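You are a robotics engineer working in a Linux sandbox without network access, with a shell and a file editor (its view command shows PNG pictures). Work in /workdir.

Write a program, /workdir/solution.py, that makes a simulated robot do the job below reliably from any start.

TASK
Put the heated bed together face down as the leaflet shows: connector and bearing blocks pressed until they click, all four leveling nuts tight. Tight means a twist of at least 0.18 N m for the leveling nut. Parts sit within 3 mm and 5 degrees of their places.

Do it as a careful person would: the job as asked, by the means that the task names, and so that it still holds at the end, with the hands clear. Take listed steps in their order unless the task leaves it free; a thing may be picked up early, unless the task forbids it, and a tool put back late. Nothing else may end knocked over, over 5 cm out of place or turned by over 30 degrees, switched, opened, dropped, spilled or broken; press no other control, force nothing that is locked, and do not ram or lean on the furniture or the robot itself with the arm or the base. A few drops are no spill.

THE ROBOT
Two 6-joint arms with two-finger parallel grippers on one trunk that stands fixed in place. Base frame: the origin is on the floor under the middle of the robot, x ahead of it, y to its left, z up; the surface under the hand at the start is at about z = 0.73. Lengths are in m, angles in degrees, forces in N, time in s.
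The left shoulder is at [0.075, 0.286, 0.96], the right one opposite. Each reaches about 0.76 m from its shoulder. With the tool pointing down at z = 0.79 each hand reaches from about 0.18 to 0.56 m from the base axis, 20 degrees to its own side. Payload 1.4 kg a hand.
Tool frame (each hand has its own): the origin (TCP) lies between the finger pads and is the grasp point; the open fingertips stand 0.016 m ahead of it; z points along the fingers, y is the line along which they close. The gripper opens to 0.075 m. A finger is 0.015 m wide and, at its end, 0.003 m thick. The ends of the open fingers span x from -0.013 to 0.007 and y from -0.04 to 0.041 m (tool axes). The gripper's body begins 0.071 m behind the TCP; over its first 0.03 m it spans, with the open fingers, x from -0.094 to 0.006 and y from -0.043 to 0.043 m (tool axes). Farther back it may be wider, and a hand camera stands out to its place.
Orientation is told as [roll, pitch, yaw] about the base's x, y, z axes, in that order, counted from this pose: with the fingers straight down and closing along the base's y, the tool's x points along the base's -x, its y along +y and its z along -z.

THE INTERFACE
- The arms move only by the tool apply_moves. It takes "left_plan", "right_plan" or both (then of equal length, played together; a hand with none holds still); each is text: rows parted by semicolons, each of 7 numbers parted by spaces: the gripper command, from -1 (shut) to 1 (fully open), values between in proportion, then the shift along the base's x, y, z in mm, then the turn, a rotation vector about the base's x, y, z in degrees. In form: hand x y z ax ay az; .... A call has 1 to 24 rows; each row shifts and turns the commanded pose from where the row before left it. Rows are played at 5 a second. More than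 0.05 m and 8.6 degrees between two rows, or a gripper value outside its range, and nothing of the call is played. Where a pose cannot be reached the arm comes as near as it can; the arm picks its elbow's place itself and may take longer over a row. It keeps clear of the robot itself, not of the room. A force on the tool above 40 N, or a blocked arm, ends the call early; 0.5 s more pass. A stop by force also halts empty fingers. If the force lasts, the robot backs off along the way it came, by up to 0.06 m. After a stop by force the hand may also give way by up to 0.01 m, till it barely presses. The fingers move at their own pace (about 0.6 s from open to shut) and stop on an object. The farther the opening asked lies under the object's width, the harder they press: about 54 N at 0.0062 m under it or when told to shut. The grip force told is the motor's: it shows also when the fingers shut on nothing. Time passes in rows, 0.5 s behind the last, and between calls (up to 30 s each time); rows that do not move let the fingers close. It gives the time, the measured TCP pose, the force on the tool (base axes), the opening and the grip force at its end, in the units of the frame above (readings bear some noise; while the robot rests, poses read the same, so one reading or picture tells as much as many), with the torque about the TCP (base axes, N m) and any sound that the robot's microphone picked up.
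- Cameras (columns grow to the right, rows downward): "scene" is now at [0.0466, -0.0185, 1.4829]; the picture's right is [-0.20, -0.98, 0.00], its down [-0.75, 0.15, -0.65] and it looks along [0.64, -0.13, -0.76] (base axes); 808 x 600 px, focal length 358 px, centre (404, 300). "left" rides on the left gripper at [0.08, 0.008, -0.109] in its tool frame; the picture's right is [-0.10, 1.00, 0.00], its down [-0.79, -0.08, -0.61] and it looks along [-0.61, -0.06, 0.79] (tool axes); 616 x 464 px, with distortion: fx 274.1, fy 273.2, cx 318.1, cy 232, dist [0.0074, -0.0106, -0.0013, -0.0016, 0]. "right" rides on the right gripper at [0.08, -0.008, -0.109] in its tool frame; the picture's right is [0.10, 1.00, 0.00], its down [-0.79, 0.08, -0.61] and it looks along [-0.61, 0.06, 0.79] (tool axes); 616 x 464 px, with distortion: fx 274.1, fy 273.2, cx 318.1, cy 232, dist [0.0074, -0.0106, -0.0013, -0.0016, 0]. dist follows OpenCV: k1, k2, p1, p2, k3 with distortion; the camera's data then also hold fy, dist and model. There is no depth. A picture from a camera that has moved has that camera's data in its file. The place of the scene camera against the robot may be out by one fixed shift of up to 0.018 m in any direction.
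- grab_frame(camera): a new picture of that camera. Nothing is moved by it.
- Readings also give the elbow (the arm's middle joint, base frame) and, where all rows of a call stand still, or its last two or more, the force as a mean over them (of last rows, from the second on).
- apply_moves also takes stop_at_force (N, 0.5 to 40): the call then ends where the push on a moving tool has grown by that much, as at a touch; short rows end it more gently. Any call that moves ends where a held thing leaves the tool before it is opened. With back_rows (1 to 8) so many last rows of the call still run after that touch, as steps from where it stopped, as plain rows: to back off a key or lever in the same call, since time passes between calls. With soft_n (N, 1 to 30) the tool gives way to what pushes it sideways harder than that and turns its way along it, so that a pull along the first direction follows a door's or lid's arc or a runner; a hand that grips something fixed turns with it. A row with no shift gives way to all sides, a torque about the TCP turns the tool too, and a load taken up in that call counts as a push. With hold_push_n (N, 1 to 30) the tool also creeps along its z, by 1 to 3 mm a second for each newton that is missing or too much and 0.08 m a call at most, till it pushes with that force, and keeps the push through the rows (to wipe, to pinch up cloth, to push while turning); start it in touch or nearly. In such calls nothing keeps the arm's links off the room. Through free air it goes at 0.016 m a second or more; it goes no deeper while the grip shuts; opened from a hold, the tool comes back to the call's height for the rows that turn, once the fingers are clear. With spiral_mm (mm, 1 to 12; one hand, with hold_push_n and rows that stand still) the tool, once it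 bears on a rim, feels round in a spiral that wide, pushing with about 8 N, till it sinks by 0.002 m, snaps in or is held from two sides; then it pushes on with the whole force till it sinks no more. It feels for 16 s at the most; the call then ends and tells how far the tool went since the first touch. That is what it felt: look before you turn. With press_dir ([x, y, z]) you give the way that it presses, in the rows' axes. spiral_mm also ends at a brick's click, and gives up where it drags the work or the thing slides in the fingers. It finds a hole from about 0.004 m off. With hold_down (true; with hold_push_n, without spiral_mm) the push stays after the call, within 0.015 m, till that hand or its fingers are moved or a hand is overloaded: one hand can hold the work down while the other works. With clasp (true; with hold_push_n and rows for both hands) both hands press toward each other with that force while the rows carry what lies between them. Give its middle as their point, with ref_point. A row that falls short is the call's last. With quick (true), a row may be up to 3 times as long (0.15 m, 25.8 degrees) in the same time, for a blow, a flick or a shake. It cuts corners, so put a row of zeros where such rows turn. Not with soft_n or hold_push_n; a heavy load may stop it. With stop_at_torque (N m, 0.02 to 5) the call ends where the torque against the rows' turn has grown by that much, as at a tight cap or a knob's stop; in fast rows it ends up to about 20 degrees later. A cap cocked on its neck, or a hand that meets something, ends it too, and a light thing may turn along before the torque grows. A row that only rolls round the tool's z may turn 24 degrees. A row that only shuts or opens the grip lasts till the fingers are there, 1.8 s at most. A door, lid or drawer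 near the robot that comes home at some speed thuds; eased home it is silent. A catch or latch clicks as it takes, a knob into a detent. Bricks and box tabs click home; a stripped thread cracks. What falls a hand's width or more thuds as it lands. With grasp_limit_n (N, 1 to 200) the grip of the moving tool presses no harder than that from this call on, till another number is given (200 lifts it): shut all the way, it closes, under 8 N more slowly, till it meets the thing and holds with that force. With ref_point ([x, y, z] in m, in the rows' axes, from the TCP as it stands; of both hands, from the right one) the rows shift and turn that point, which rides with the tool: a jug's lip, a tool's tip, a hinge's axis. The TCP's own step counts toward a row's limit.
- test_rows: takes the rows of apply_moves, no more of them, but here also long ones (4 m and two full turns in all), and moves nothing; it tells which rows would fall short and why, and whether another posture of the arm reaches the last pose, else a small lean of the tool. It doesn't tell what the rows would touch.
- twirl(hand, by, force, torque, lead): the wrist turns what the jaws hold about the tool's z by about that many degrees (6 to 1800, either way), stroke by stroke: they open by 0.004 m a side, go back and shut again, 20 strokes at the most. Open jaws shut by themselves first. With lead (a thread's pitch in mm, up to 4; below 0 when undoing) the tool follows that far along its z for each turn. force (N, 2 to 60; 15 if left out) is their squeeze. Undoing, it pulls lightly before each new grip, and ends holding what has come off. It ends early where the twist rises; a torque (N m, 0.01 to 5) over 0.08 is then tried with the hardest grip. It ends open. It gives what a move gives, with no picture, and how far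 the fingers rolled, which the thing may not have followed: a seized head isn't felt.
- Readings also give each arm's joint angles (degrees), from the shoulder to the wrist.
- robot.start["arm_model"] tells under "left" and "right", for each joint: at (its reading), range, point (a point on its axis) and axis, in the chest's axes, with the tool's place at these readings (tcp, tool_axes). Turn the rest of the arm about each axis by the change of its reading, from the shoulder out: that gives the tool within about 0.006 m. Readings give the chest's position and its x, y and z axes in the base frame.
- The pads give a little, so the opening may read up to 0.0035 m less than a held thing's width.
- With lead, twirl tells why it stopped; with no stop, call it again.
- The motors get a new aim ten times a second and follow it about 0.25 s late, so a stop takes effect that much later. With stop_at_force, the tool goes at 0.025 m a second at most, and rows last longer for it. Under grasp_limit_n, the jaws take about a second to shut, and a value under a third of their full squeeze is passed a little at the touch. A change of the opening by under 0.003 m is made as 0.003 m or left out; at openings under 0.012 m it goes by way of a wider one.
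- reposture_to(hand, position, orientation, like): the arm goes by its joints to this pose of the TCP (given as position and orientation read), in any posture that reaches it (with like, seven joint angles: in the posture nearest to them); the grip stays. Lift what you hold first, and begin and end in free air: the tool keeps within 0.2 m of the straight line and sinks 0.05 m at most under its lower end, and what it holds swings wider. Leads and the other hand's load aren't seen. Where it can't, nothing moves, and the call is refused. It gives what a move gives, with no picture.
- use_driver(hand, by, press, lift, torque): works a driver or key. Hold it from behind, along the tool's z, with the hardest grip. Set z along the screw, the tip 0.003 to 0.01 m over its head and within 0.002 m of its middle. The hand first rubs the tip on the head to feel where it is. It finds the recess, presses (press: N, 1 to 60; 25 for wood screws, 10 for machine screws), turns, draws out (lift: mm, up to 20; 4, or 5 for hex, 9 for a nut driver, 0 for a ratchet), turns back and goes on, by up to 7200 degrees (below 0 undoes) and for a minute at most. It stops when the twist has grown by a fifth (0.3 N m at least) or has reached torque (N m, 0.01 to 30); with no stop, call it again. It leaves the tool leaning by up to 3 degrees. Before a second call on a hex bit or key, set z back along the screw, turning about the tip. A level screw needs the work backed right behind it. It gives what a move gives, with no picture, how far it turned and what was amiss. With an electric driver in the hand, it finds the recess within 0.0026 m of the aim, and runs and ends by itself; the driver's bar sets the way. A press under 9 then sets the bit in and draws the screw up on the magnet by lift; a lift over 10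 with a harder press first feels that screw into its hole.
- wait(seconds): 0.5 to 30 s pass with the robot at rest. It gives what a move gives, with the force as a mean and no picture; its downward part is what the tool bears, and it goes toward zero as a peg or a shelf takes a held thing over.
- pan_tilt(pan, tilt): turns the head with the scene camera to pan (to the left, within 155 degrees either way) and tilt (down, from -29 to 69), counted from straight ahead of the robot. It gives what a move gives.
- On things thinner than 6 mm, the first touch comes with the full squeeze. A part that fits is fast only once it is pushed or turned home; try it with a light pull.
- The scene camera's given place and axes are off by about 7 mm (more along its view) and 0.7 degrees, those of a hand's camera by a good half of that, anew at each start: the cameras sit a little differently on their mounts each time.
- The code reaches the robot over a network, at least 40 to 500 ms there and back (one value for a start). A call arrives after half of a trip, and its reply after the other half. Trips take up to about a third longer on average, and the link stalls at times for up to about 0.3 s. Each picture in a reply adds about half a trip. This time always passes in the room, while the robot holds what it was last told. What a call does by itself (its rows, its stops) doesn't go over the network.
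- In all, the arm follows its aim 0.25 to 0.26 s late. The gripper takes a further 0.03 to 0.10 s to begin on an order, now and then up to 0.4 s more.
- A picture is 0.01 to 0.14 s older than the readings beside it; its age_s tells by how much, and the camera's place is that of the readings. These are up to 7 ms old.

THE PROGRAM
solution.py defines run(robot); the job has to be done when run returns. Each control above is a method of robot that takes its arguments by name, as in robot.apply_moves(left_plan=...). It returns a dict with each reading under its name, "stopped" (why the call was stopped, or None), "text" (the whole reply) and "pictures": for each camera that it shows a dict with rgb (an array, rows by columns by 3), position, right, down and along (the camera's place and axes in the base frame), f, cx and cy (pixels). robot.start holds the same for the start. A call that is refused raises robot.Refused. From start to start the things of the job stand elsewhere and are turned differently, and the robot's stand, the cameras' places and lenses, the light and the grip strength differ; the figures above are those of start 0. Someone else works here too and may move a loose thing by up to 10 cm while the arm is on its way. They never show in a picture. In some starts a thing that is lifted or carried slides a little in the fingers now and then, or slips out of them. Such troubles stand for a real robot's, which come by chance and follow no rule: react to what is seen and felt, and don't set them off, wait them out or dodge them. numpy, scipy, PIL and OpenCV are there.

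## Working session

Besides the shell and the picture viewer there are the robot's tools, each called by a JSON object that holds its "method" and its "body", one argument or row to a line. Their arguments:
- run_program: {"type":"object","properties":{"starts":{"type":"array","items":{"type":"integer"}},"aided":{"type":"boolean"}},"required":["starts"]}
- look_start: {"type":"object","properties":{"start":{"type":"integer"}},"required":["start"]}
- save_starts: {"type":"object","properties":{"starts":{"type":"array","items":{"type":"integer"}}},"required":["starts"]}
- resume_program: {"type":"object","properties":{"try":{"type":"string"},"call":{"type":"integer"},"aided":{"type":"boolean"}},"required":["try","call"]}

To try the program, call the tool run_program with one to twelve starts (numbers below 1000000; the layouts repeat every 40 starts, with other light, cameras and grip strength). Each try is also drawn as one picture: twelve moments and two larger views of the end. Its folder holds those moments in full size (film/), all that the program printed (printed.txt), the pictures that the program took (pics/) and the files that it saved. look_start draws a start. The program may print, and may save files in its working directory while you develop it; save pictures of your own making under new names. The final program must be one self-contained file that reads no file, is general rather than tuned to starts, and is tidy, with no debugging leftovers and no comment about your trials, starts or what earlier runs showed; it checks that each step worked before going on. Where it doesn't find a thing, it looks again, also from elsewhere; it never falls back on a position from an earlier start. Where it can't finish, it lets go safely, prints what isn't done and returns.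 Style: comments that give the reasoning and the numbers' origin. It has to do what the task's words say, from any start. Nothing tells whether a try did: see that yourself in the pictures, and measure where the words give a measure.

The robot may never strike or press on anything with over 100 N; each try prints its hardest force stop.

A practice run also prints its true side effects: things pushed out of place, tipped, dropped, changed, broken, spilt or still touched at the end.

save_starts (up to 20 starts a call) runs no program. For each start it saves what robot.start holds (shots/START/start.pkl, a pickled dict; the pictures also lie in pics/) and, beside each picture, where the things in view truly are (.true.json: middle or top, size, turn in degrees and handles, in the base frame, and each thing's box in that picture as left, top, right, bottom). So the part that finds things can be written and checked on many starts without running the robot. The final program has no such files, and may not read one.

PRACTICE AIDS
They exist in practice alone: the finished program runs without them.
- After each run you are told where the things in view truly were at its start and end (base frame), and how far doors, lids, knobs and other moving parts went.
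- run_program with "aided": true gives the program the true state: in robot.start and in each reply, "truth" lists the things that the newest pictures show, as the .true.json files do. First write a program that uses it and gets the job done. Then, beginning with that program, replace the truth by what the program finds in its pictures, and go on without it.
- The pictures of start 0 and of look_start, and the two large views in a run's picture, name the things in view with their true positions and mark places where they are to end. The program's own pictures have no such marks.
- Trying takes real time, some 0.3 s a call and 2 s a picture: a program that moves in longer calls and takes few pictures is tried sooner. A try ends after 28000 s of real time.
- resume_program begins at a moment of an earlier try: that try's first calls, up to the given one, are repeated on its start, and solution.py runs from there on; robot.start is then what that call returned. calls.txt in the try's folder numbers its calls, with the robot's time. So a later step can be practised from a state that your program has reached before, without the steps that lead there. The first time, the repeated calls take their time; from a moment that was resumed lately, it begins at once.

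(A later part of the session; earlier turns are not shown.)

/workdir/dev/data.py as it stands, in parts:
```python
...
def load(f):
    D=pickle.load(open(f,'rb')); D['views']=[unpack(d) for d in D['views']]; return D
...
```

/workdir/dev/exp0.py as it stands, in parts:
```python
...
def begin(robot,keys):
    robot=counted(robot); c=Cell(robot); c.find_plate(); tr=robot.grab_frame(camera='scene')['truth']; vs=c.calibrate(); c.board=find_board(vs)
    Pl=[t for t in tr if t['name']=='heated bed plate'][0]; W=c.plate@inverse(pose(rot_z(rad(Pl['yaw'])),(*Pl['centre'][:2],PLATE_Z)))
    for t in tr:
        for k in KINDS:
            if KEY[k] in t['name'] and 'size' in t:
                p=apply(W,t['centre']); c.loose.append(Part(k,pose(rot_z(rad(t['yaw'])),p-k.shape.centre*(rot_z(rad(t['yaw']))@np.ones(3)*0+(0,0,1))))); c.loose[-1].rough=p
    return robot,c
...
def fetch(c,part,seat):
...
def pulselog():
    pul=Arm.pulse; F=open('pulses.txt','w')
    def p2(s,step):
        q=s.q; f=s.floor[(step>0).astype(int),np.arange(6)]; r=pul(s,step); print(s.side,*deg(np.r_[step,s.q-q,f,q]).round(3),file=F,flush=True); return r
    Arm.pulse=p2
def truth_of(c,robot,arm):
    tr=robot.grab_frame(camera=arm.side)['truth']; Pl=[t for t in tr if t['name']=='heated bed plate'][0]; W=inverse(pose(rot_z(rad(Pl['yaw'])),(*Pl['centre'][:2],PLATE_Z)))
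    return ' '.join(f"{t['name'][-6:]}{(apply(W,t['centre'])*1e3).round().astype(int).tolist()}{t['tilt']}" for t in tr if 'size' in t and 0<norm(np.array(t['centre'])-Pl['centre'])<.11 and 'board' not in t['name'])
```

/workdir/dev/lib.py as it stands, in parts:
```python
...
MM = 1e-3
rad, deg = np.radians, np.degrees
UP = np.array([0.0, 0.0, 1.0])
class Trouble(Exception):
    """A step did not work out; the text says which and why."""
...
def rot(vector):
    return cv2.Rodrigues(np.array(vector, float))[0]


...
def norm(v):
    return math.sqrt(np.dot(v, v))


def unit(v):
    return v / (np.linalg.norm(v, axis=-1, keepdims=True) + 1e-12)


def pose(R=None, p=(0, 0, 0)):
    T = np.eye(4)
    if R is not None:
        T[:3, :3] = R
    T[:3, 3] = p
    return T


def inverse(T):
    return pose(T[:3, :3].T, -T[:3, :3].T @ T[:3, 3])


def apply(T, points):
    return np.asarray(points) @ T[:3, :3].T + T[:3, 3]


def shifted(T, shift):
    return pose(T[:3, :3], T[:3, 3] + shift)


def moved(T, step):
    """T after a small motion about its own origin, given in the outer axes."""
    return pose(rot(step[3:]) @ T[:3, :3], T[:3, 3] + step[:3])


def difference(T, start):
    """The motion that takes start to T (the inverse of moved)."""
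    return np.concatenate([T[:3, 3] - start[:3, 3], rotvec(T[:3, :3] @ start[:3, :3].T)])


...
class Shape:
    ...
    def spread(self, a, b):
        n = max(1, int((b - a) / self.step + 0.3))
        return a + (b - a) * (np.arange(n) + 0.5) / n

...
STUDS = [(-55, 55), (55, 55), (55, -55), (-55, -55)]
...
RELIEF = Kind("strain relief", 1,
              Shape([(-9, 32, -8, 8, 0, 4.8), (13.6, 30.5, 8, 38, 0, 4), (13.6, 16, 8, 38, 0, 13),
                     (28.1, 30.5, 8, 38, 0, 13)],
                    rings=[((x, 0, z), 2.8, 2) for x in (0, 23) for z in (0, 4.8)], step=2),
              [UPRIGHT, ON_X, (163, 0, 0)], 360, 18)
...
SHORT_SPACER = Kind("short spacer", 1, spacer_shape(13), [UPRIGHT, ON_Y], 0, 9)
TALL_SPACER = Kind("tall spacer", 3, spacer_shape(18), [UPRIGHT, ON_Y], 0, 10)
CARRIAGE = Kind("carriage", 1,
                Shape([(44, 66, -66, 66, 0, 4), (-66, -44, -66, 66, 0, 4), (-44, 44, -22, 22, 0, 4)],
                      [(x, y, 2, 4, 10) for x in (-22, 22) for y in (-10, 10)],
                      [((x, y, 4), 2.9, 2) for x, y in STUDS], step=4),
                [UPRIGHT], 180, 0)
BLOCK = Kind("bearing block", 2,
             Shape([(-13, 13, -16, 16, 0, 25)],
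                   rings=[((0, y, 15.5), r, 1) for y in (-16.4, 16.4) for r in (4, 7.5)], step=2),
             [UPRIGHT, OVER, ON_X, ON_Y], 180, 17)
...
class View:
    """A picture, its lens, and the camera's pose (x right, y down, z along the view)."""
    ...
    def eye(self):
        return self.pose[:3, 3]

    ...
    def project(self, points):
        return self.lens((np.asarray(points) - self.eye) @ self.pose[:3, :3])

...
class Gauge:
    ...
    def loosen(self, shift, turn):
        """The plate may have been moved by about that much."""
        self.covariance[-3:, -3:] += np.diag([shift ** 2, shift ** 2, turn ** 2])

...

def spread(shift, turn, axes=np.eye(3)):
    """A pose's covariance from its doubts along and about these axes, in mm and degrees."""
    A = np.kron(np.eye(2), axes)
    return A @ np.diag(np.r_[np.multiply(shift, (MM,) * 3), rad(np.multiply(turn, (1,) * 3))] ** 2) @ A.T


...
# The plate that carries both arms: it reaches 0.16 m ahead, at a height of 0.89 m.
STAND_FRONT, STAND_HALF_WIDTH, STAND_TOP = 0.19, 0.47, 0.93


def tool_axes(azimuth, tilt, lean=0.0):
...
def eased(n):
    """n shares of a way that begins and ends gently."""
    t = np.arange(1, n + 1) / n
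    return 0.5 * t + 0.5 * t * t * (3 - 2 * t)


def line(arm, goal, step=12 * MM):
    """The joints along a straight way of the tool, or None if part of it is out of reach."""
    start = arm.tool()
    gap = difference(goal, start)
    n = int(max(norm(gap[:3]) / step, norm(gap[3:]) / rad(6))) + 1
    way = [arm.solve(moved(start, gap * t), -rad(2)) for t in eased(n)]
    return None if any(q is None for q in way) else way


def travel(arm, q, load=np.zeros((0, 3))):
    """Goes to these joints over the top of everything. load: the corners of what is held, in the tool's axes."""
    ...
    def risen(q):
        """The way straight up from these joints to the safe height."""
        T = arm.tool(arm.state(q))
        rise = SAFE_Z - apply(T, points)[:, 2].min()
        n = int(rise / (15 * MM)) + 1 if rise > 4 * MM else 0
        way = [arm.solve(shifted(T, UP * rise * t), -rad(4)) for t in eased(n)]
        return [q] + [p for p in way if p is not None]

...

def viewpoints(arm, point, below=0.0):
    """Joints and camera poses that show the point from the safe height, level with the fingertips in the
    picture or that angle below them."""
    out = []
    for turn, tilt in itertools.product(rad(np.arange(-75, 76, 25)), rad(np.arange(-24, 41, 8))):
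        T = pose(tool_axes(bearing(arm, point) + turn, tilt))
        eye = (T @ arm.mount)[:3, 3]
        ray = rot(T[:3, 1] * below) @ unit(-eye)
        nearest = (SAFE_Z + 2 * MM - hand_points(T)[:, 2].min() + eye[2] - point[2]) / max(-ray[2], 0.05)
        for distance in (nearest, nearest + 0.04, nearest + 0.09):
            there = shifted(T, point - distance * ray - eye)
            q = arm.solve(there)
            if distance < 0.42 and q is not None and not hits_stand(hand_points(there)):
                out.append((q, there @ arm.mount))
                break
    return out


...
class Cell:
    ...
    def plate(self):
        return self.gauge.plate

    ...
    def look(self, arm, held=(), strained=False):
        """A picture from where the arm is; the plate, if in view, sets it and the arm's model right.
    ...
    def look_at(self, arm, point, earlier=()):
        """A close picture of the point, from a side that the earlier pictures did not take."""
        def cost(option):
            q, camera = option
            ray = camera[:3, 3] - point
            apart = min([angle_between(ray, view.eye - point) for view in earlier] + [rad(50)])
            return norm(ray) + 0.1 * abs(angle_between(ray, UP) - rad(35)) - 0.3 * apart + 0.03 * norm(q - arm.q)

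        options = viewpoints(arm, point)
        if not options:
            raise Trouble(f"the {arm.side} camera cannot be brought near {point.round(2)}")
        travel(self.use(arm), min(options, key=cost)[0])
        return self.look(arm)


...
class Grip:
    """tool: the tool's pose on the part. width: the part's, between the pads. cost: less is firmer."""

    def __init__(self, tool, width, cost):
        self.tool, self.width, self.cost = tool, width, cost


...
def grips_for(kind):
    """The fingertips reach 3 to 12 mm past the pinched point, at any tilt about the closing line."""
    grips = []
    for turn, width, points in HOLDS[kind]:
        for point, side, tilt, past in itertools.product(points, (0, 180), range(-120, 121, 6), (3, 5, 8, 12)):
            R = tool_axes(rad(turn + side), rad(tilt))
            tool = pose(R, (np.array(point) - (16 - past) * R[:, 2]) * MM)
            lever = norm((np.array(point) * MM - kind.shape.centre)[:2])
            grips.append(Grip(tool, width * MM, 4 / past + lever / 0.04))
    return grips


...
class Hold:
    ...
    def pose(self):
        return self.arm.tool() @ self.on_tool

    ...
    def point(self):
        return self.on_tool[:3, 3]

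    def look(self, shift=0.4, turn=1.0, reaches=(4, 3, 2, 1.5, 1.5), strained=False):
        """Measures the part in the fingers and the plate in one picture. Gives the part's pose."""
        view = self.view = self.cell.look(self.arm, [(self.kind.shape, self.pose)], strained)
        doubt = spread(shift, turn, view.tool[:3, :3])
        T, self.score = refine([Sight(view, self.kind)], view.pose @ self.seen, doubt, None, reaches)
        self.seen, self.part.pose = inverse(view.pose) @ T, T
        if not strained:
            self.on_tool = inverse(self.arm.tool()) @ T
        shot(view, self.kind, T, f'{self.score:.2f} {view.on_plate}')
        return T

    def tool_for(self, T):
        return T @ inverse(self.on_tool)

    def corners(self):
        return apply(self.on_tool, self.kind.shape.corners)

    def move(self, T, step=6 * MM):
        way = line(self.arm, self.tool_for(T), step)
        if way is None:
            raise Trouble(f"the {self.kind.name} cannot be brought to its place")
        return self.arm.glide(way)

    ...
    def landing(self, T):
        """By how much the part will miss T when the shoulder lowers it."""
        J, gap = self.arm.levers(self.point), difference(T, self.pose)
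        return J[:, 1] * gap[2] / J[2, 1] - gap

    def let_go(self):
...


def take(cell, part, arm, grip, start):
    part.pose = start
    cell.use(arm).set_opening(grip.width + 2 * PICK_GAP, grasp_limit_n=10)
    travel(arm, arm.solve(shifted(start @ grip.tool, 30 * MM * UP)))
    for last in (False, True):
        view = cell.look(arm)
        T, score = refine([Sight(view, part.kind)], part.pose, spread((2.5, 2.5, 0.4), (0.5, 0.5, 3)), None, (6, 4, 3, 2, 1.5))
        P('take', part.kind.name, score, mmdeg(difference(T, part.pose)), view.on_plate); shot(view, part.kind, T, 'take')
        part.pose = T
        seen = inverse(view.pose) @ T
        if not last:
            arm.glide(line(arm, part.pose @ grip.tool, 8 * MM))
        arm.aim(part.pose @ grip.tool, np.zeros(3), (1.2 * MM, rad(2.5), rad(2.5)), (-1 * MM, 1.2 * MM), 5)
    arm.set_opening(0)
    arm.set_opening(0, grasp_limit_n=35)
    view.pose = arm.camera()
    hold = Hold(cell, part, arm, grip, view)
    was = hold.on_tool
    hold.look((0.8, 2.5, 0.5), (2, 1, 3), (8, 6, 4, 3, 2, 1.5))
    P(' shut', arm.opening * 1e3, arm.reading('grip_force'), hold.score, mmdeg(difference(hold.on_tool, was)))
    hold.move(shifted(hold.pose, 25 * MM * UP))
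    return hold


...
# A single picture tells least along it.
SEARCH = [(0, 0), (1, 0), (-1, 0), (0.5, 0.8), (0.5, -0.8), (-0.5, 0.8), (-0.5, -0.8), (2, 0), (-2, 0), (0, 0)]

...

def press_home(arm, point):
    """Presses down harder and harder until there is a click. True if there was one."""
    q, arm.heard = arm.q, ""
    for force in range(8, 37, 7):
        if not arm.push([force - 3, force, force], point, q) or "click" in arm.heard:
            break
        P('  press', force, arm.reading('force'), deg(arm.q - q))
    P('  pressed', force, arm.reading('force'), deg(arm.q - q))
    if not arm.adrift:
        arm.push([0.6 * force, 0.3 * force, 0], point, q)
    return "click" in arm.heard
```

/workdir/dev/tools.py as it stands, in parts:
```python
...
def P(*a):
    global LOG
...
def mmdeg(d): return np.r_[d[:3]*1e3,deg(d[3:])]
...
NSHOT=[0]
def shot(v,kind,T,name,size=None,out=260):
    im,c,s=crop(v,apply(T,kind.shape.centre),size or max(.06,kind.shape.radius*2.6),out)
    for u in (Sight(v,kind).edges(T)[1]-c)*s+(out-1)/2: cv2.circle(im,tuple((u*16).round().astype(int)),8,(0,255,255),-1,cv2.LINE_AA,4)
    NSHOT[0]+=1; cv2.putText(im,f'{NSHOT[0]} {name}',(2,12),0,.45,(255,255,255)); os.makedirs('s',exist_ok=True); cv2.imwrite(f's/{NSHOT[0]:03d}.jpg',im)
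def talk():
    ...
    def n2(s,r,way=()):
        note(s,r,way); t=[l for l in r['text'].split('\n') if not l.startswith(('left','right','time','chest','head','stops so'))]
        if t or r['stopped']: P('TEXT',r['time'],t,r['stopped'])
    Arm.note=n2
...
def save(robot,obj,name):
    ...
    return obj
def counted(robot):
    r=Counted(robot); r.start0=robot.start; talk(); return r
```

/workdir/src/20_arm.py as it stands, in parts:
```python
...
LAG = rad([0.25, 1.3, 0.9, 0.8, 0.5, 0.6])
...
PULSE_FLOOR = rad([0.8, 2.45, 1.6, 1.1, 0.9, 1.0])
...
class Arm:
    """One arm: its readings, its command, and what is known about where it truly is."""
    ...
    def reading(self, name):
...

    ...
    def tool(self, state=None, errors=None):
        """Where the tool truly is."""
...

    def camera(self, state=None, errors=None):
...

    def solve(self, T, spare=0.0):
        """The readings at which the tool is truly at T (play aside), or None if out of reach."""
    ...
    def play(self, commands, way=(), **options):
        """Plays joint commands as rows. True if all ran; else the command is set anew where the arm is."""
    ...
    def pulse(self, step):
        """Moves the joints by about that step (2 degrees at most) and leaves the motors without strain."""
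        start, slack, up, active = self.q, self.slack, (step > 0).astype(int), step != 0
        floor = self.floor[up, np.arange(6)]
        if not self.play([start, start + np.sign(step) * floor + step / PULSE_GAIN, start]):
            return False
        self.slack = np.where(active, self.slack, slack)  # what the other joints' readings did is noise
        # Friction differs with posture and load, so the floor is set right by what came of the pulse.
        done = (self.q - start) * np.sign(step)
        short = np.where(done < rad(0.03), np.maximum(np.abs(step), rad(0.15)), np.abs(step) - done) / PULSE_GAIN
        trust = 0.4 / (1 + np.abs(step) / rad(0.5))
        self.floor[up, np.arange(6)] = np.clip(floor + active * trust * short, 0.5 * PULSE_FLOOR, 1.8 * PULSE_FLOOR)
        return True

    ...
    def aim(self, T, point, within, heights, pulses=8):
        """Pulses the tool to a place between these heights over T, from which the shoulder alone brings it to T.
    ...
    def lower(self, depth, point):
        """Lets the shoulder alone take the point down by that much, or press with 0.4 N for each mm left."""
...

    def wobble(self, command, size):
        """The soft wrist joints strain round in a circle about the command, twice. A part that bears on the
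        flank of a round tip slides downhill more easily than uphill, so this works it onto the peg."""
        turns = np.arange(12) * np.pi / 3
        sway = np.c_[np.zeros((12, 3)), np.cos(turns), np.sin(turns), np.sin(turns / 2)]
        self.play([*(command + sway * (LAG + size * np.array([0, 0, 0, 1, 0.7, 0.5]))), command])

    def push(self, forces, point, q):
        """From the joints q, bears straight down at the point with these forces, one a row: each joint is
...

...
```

View /workdir/tmp/m.jpg

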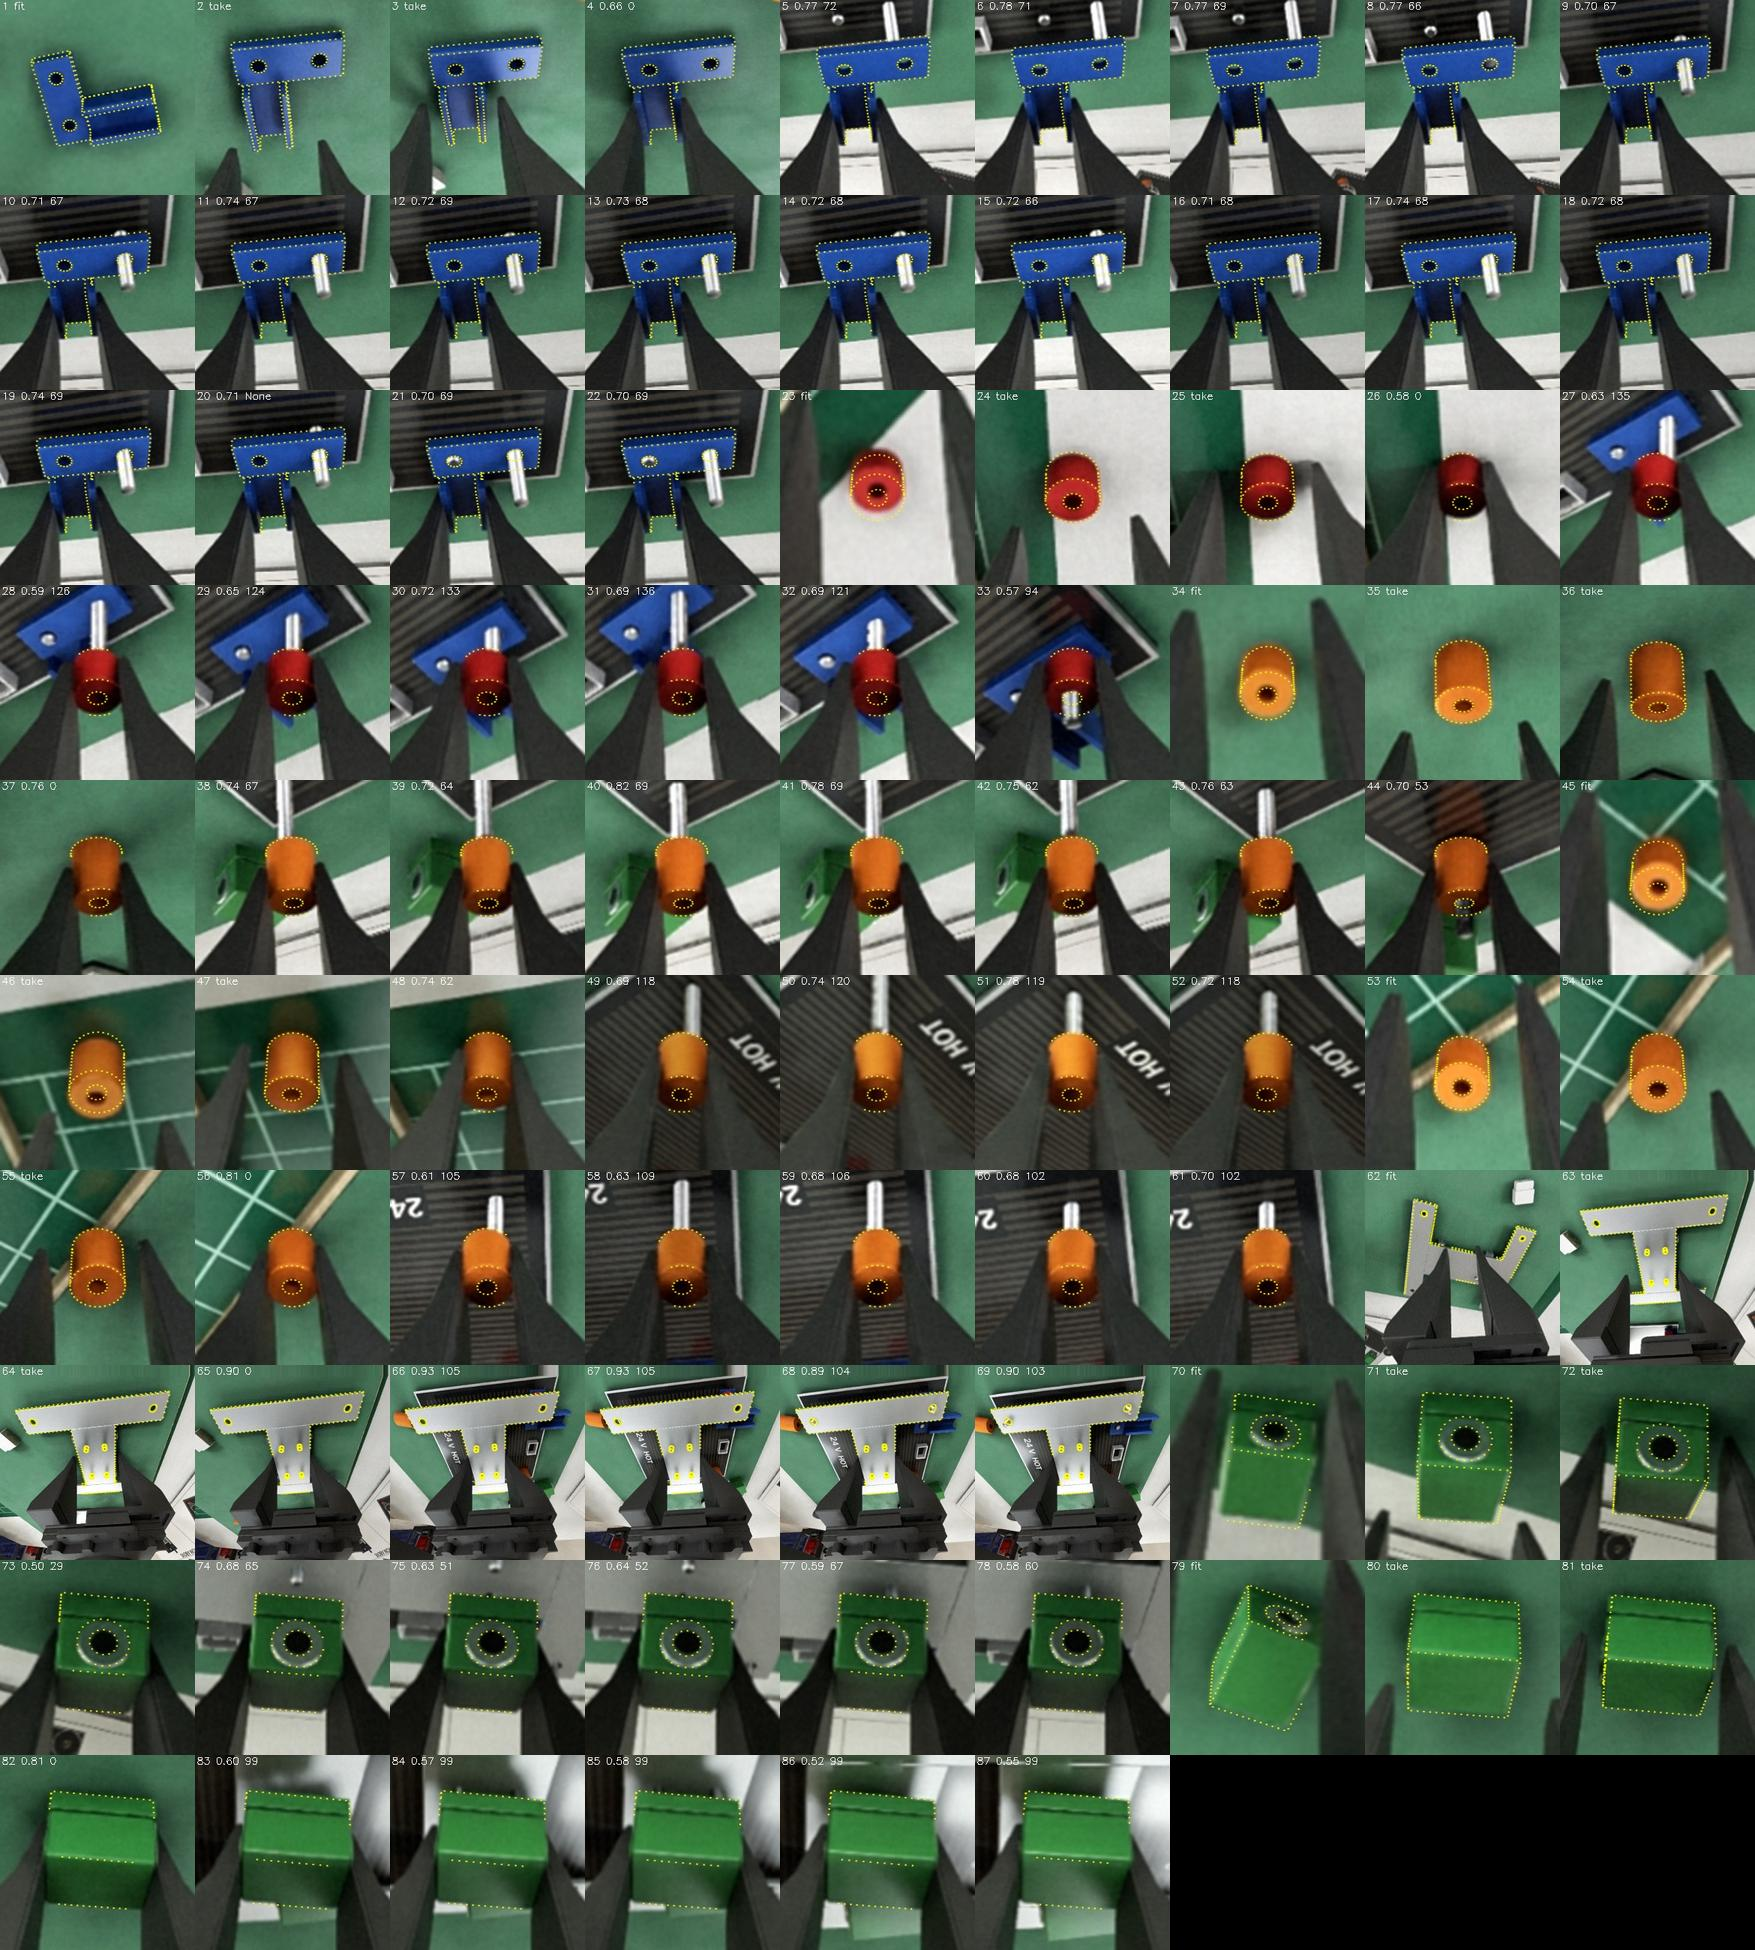

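```bash
cd /workdir; cat tmp/t14.py; python3 tmp/t14.py >/dev/null; ls -t tmp | head -3; python3 -c "
import json
t=json.load(open('shots/0/pics/000_scene.true.json')) if __import__('os').path.exists('shots/0/pics/000_scene.true.json') else None
print(json.dumps(t)[:3000])
"; ls shots/0 shots/0/pics
```

```text
import json,numpy as np,cv2
ims=[]
col={'relief':(255,80,0),'tall':(0,140,255),'short':(0,0,255),'connector':(255,255,255),'block':(0,220,0),'nut':(30,30,30),'carriage':(160,160,160),'plate':(0,0,0),'board':(90,140,60)}
for s in range(40):
    T={}
    for c in('scene','left','right'):
        for t in json.load(open(f'shots/{s}/pics/000_{c}.true.json'))['things']: T[t['name'],tuple(t['centre'])]=t
    im=np.full((190,260,3),200,np.uint8); P=lambda x,y:(int(130-y*260),int(190-(x-.08)*260))
    for k in('board','plate','carriage','relief','tall','short','connector','block','nut'):
        for t in T.values():
            if k in t['name'] and 'size' in t and 'white' not in t['name']:
                a=np.radians(t['yaw']); R=np.array([[np.cos(a),-np.sin(a)],[np.sin(a),np.cos(a)]]); h=np.array(t['size'][:2])/2
                cv2.fillConvexPoly(im,np.array([P(*(t['centre'][:2]+R@(h*u))) for u in((1,1),(1,-1),(-1,-1),(-1,1))]),col[k])
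                if k=='plate': p=t; cv2.circle(im,P(*(t['centre'][:2]+R@(0,.06))),2,(255,255,255),-1)
                if k=='board': b=t
    for y in(.3,-.3): cv2.circle(im,P(.06,y),int(.48*260),(0,0,200),1); cv2.circle(im,P(.06,y),int(.64*260),(200,0,0),1)
    cv2.putText(im,str(s),(2,14),0,.5,(0,0,0)); im[:,0]=0; im[0]=0; ims.append(im)
cv2.imwrite('tmp/a.png',np.vstack([np.hstack(ims[i:i+7]) for i in range(0,35,7)]+[np.hstack(ims[35:]+[ims[0]*0]*2)]))
a.png
m.jpg
k2.py
{"time_s": 0.0, "things": [{"name": "heated bed plate", "centre": [0.598, -0.11, 0.76], "size": [0.15, 0.15, 0.037], "yaw": -6.0, "tilt": 0, "foot_top_z": [0.742, 0.779], "box": [365, 291, 429, 344]}, {"name": "strain relief", "centre": [0.475, 0.03, 0.748], "size": [0.041, 0.046, 0.013], "yaw": -134.0, "tilt": 0, "foot_top_z": [0.742, 0.755], "box": [336, 359, 357, 380]}, {"name": "tall bed spacer", "centre": [0.476, 0.212, 0.751], "size": [0.016, 0.016, 0.018], "yaw": 104.0, "tilt": 0, "foot_top_z": [0.742, 0.76]}, {"name": "tall bed spacer", "centre": [0.374, 0.031, 0.739], "size": [0.016, 0.016, 0.018], "yaw": -106.0, "tilt": 0, "foot_top_z": [0.73, 0.748], "box": [345, 405, 353, 416]}, {"name": "short bed spacer", "centre": [0.485, 0.264, 0.736], "size": [0.016, 0.016, 0.013], "yaw": -133.0, "tilt": 0, "foot_top_z": [0.73, 0.743]}, {"name": "tall bed spacer", "centre": [0.376, 0.159, 0.738], "size": [0.016, 0.016, 0.018], "yaw": 90.0, "tilt": 90, "foot_top_z": [0.727, 0.749], "box": [282, 416, 291, 427]}, {"name": "bed carriage", "centre": [0.602, 0.115, 0.756], "size": [0.132, 0.132, 0.01], "yaw": -90.0, "tilt": 0, "foot_top_z": [0.751, 0.761], "box": [318, 303, 334, 341]}, {"name": "heater connector", "centre": [0.418, -0.049, 0.748], "size": [0.018, 0.012, 0.02], "yaw": 10.0, "tilt": 90, "foot_top_z":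 [0.742, 0.754], "box": [377, 378, 388, 389]}, {"name": "linear bearing block", "centre": [0.362, -0.201, 0.742], "size": [0.026, 0.032, 0.025], "yaw": 34.0, "tilt": 0, "foot_top_z": [0.73, 0.755], "box": [446, 386, 466, 407]}, {"name": "linear bearing block", "centre": [0.62, -0.407, 0.754], "size": [0.026, 0.032, 0.025], "yaw": -81.0, "tilt": 0, "foot_top_z": [0.742, 0.767]}, {"name": "leveling nut", "centre": [0.432, -0.187, 0.748], "size": [0.038, 0.038, 0.013], "yaw": -42.0, "tilt": 0, "foot_top_z": [0.742, 0.755], "box": [433, 359, 450, 376]}, {"name": "leveling nut", "centre": [0.383, -0.293, 0.745], "size": [0.038, 0.038, 0.013], "yaw": 167.0, "tilt": 40, "foot_top_z": [0.726, 0.764], "box": [484, 371, 502, 389]}, {"name": "leveling nut", "centre": [0.38, -0.121, 0.741], "size": [0.038, 0.038, 0.013], "yaw": 99.0, "tilt": 25, "foot_top_z": [0.726, 0.757], "box": [410, 386, 427, 404]}, {"name": "leveling nut", "centre": [0.679, -0.312, 0.748], "size": [0.038, 0.038, 0.013], "yaw": 178.0, "tilt": 0, "foot_top_z": [0.742, 0.755], "box": [455, 277, 470, 289]}, {"name": "green work board", "centre": [0.54, -0.1, 0.74], "size": [0.7, 0.3, 0.021], "yaw": -90.0, "tilt": 0, "foot_top_z": [0.73, 0.751], "box": [242, 281, 555, 424]}]}
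shots/0:
pics
start.pkl

shots/0/pics:
000_left.json
000_left.png
000_left.true.json
000_right.json
000_right.png
000_right.true.json
000_scene.json
000_scene.png
000_scene.true.json
```

View /workdir/start0/pics/000_scene.png

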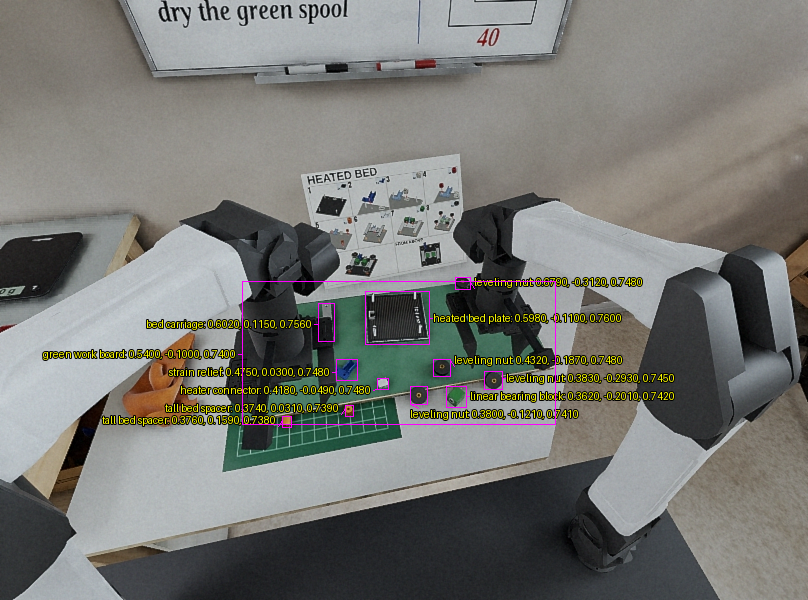

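View /workdir/tmp/a.png

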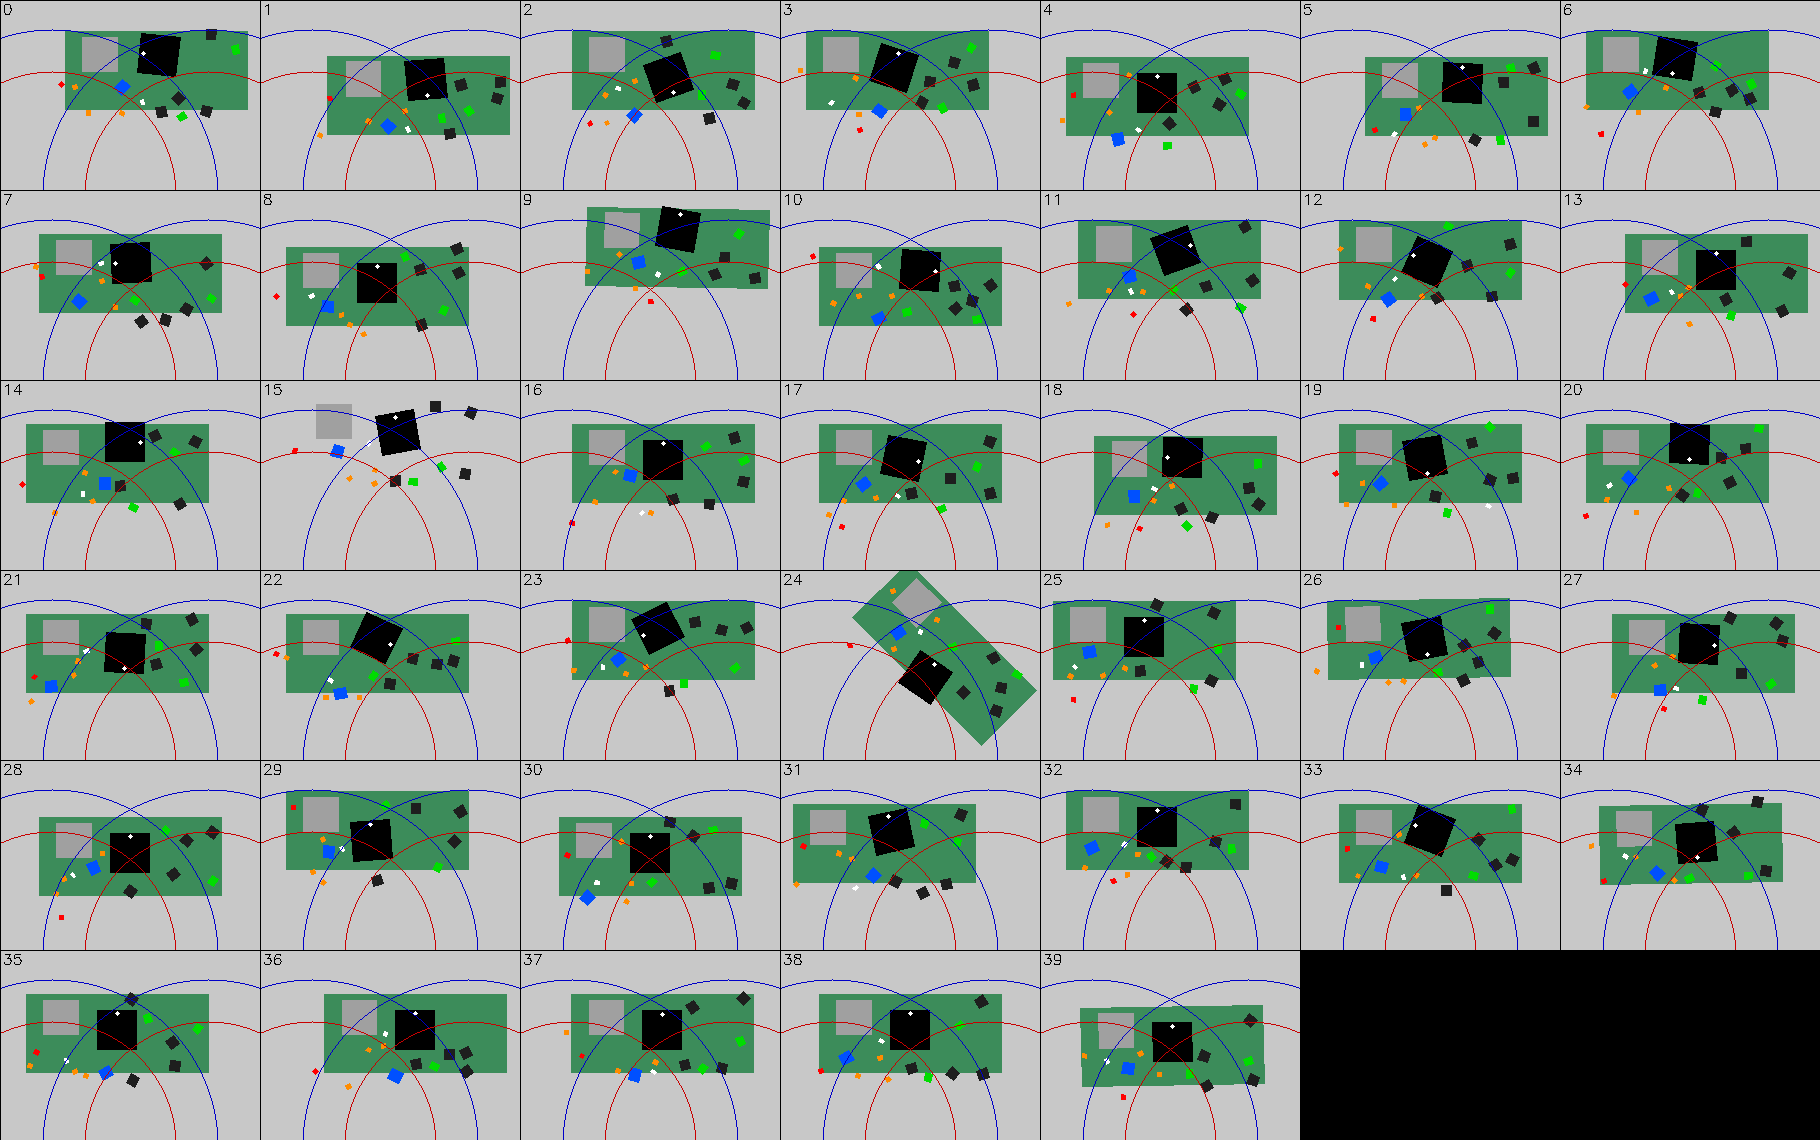

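```bash
cd /workdir
python3 - <<'E'
import re
p='src/20_arm.py'; s=open(p).read()
s=s.replace('''    def wobble(self, command, size):''','''    def wobble(self, command, size, twist):''')
s=s.replace('''        self.play([*(command + sway * (LAG + size * np.array([0, 0, 0, 1, 0.7, 0.5]))), command])''','''        self.play([*(command + sway * (LAG + (0, 0, 0, size, 0.7 * size, twist))), command])''')
s=s.replace("0.5 * PULSE_FLOOR, 1.8 * PULSE_FLOOR)","0.4 * PULSE_FLOOR, 2.4 * PULSE_FLOOR)")
open(p,'w').write(s)
p='src/50_moves.py'; s=open(p).read()
s=s.replace("way = [arm.solve(moved(start, gap * t), -rad(2)) for t in eased(n)]","way = [arm.solve(moved(start, gap * t), -RESERVE) for t in eased(n)]")
s=s.replace("way = [arm.solve(shifted(T, UP * rise * t), -rad(4)) for t in eased(n)]","way = [arm.solve(shifted(T, UP * rise * t), -RESERVE) for t in eased(n)]")
s=s.replace('''STAND_FRONT, STAND_HALF_WIDTH, STAND_TOP = 0.19, 0.47, 0.93
''','''STAND_FRONT, STAND_HALF_WIDTH, STAND_TOP = 0.19, 0.47, 0.93
RESERVE = rad([3, 3, 12, 4, 4, 4])  # how far corrections may go beyond the joint ranges that are planned with
''')
s=s.replace('''def viewpoints(arm, point, below=0.0):
    """Joints and camera poses that show the point from the safe height, level with the fingertips in the
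    picture or that angle below them."""''','''def viewpoints(arm, point, aside):
    """Joints and camera poses that show the point from the safe height, that angle clear of the fingertips."""''')
s=s.replace("ray = rot(T[:3, 1] * below) @ unit(-eye)","ray = rot(T[:3, 1] * aside) @ unit(-eye)")
open(p,'w').write(s)
p='src/60_cell.py'; s=open(p).read()
s=s.replace("options = viewpoints(arm, point)","options = viewpoints(arm, point, rad(8)) or viewpoints(arm, point, rad(28))")
open(p,'w').write(s)
p='src/40_finding.py'; s=open(p).read()
s=s.replace('''def spread(shift, turn, axes=np.eye(3)):
    """A pose's covariance from its doubts along and about these axes, in mm and degrees."""
    A = np.kron(np.eye(2), axes)
''','''def spread(shift, turn, axes=np.eye(3), lever=np.zeros(3)):
    """A pose's covariance from its doubts along and about these axes, in mm and degrees.
    lever: from the point about which the thing turns to its middle."""
    A = np.kron(np.eye(2), axes)
    A[:3, 3:] = np.cross(axes.T, lever).T
''')
open(p,'w').write(s)
p='src/70_grasps.py'; s=open(p).read()
s=s.replace('''    """tool: the tool's pose on the part. width: the part's, between the pads. cost: less is firmer."""

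    def __init__(self, tool, width, cost):
        self.tool, self.width, self.cost = tool, width, cost''','''    """tool: the tool's pose on the part. point: the part's pinched point. width: the part's, between the pads.
    cost: less is firmer."""

    def __init__(self, tool, point, width, cost):
        self.tool, self.point, self.width, self.cost = tool, point, width, cost''')
s=s.replace("grips.append(Grip(tool, width * MM, 4 / past + lever / 0.04))","grips.append(Grip(tool, np.array(point) * MM, width * MM, 4 / past + lever / 0.04))")
open(p,'w').write(s)
p='src/75_handling.py'; s=open(p).read()
s=s.replace('''    def look(self, shift=0.4, turn=1.0, reaches''','''    def look(self, shift=(0.03, 0.2, 0.3), turn=(0.5, 1.0, 0.5), reaches''')
s=s.replace('''        doubt = spread(shift, turn, view.tool[:3, :3])
''','''        doubt = spread(shift, turn, view.tool[:3, :3], self.pose[:3, :3] @ (self.kind.shape.centre - self.grip.point))
''')
s=s.replace('''    def tool_for(self, T):''','''    def rests_at(self, z):
        """The part was last seen bearing on something of known height. That tells its distance from the camera,
        which a picture alone tells only to some 2 mm."""
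        T, ray = self.part.pose, unit(self.part.centre - self.view.eye)
        slide = ray * np.clip((z - T[2, 3]) / ray[2], -5 * MM, 5 * MM)
        self.part.pose = shifted(T, slide)
        self.seen = inverse(self.view.pose) @ self.part.pose
        self.on_tool = shifted(self.on_tool, self.view.tool[:3, :3].T @ slide)
        P('   depth fix', slide @ ray * 1e3, slide * 1e3)

    def tool_for(self, T):''')
s=s.replace("hold.look((0.8, 2.5, 0.5), (2, 1, 3), (8, 6, 4, 3, 2, 1.5))","hold.look((0.1, 2.5, 0.5), (2, 1, 3), (8, 6, 4, 3, 2, 1.5))")
s=s.replace("spread((2.5, 2.5, 0.4), (0.5, 0.5, 3))","spread((2.5, 2.5, 0.03), (0.3, 0.3, 3))")
a=s.index('SEARCH = '); b=s.index('def press_home')
s=s[:a]+'''SEARCH = [(0, 0), (0, 0), (1, 0), (-1, 0), (0.5, 0.8), (0.5, -0.8), (-0.5, 0.8), (-0.5, -0.8), (2, 0), (-2, 0), (0, 0)]


def start_on(hold, seat, entry, pitch, within, deep, twist=0.0, press=10 * MM):
    """Gets the part, which hangs over its seat on the plate, started on its peg or in its socket. entry: the
    height over the seat where they meet. pitch: the step of the search. deep: how far in it has to be."""
    cell, arm = hold.cell, hold.arm
    for attempt, (along, across) in enumerate(SEARCH):
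        def target():
            sight = unit((hold.pose[:3, 3] - arm.camera()[:3, 3]) * (1, 1, 0))
            return shifted(cell.plate @ seat, pitch * (along * sight + across * np.cross(UP, sight)) + entry * UP)

        for _ in range(3):
            hold.look()
            miss = hold.landing(target())
            if norm(miss[:2]) < 1.3 * within[0] and norm(miss[3:5]) < 1.3 * within[1] and abs(miss[5]) < 1.3 * within[2]:
                break
            hold.aim(target(), within)
        P(' try', along, across, 'land', sighted(hold, hold.landing(shifted(cell.plate @ seat, entry * UP))))
        command = arm.lower(hold.pose[2, 3] - target()[2, 3] + press, hold.point)
        for size in rad([1.2, 2.5]):
            if hold.pose[2, 3] > target()[2, 3] - deep - 2 * MM:
                arm.wobble(command, size, twist + size / 2)
        at = difference(hold.look(strained=True), cell.plate @ seat)
        P('  read', sighted(hold, difference(hold.pose, cell.plate @ seat))[:3], 'seen', sighted(hold, at), arm.reading('force'), hold.view.on_plate)
        if at[2] < entry - deep and norm(at[:2]) < 5 * MM:
            return True
        if attempt == 0:
            hold.rests_at(target()[2, 3])
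        hold.move(shifted(hold.pose, (target()[2, 3] + 5 * MM - hold.pose[2, 3]) * UP), 4 * MM)
        cell.gauge.loosen(0.4 * MM, rad(0.2))
    return False


def slide_down(hold, seat, height):
    hold.move(shifted(hold.pose, ((hold.cell.plate @ seat)[2, 3] + height - hold.pose[2, 3]) * UP), 4 * MM)
    hold.cell.gauge.loosen(0.5 * MM, rad(0.3))
    at = difference(hold.look(strained=True), hold.cell.plate @ seat)
    P('  slid', sighted(hold, at), hold.arm.reading('force'))
    return at[2]


'''+s[b:]
open(p,'w').write(s)
p='dev/tools.py'; s=open(p).read()
s=s.replace("NSHOT[0]+=1; cv2.putText","NSHOT[0]+=1; pickle.dump((NSHOT[0],getattr(v,'call',None),name,kind.name,T,v.pose,getattr(v,'tool',None),getattr(v,'opening',None),getattr(getattr(v,'arm',None),'side',None)),open('looks.pkl','ab')); cv2.putText")
s=s.replace("def counted(robot):\n","""def sighted(h,d):
    s=unit((h.pose[:3,3]-h.arm.camera()[:3,3])*(1,1,0)); A=np.array([s,np.cross(UP,s),UP]); return mmdeg(np.r_[A@d[:3],A@d[3:]])
def counted(robot):
    snap=Cell.snap
    def s2(c,arm):
        v=snap(c,arm); v.call=c.robot.calls; return v
    Cell.snap=s2
""")
s=s.replace("P('TEXT',r['time'],t,r['stopped'])","P('TEXT',r['time'],t)")
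open(p,'w').write(s)
E
cat > dev/expG.py <<'E'
def mount(c,robot,kind,seat,entry,pitch,within,deep,press=False,twist=0,keep=False):
    part=min((p for p in c.loose if p.kind is kind),key=lambda p:norm(p.centre-apply(c.plate,seat[:3,3])))
    h,seat=fetch(c,part,seat); arm=h.arm
    travel(arm,arm.solve(h.tool_for(shifted(c.plate@seat,(entry+5)*MM*UP))),h.corners())
    if keep: return h,seat
    ok=start_on(h,seat,entry*MM,pitch*MM,within,deep*MM,rad(twist),(deep+7)*MM)
    if ok and kind is RELIEF:
        slide_down(h,seat,10*MM); ok=start_on(h,seat,7*MM,0,(3*MM,rad(3),rad(1.2)),2.5*MM,rad(3),7*MM)
    if ok and press: P(' click',press_home(arm,h.point)); P(sighted(h,difference(h.look(strained=True),c.plate@seat)))
    elif ok: slide_down(h,seat,-4*MM)
    if not ok: raise Trouble('no '+kind.name)
    h.let_go(); c.loose.remove(part); c.mounted.append((kind.shape,seat)); c.gauge.loosen(1*MM,rad(.5)); c.look(arm)
    P(' done',arm.reply['time'],truth_of(c,robot,arm))
def run(robot):
    pulselog(); robot,c=begin(robot,None); save(robot,c,'cal'); tol=(.6*MM,rad(2),rad(30))
    try:
        mount(c,robot,RELIEF,at(-55,55,0),30.5,1.6,(.6*MM,rad(2),rad(1.5)),5)
        save(robot,c,'relief')
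        mount(c,robot,SHORT_SPACER,at(-55,55,5),25.5,1.6,tol,5)
        for s in STUDS[1:]: mount(c,robot,TALL_SPACER,at(*s,0),30.5,1.6,tol,5)
        save(robot,c,'spacers')
        mount(c,robot,CARRIAGE,at(0,0,18),12.5,1.2,(.6*MM,rad(1),rad(.5)),4)
        save(robot,c,'carriage')
        for x in (-22,22): mount(c,robot,BLOCK,at(x,0,22),6,1,(.5*MM,rad(1.5),rad(1.5)),1.5,True,1)
        save(robot,c,'blocks')
    except Trouble as e: print(e)
E
python3 build.py tools exp0 expG; python3 - <<'E'
import sys; sys.path.insert(0,'/workdir/dev')
from lib import *
import pickle
st=pickle.load(open('/workdir/shots/28/start.pkl','rb'))
class R: start=st
a=Arm(R,'left'); v=View(st['pictures']['left']); p=np.array([.21,.26,.74])
for s in (8,28,-28):
    o=viewpoints(a,p if s!=8 else np.array([.4,.2,.74]),rad(s)); print(s,len(o))
    if o: v.pose=o[0][1]; print(v.project(p if s!=8 else np.array([.4,.2,.74])))
E
```

```text
built 1736 lines
8 50
[315.26861064 187.680682  ]
28 23
[304.70237755  79.5504053 ]
-28 0
```

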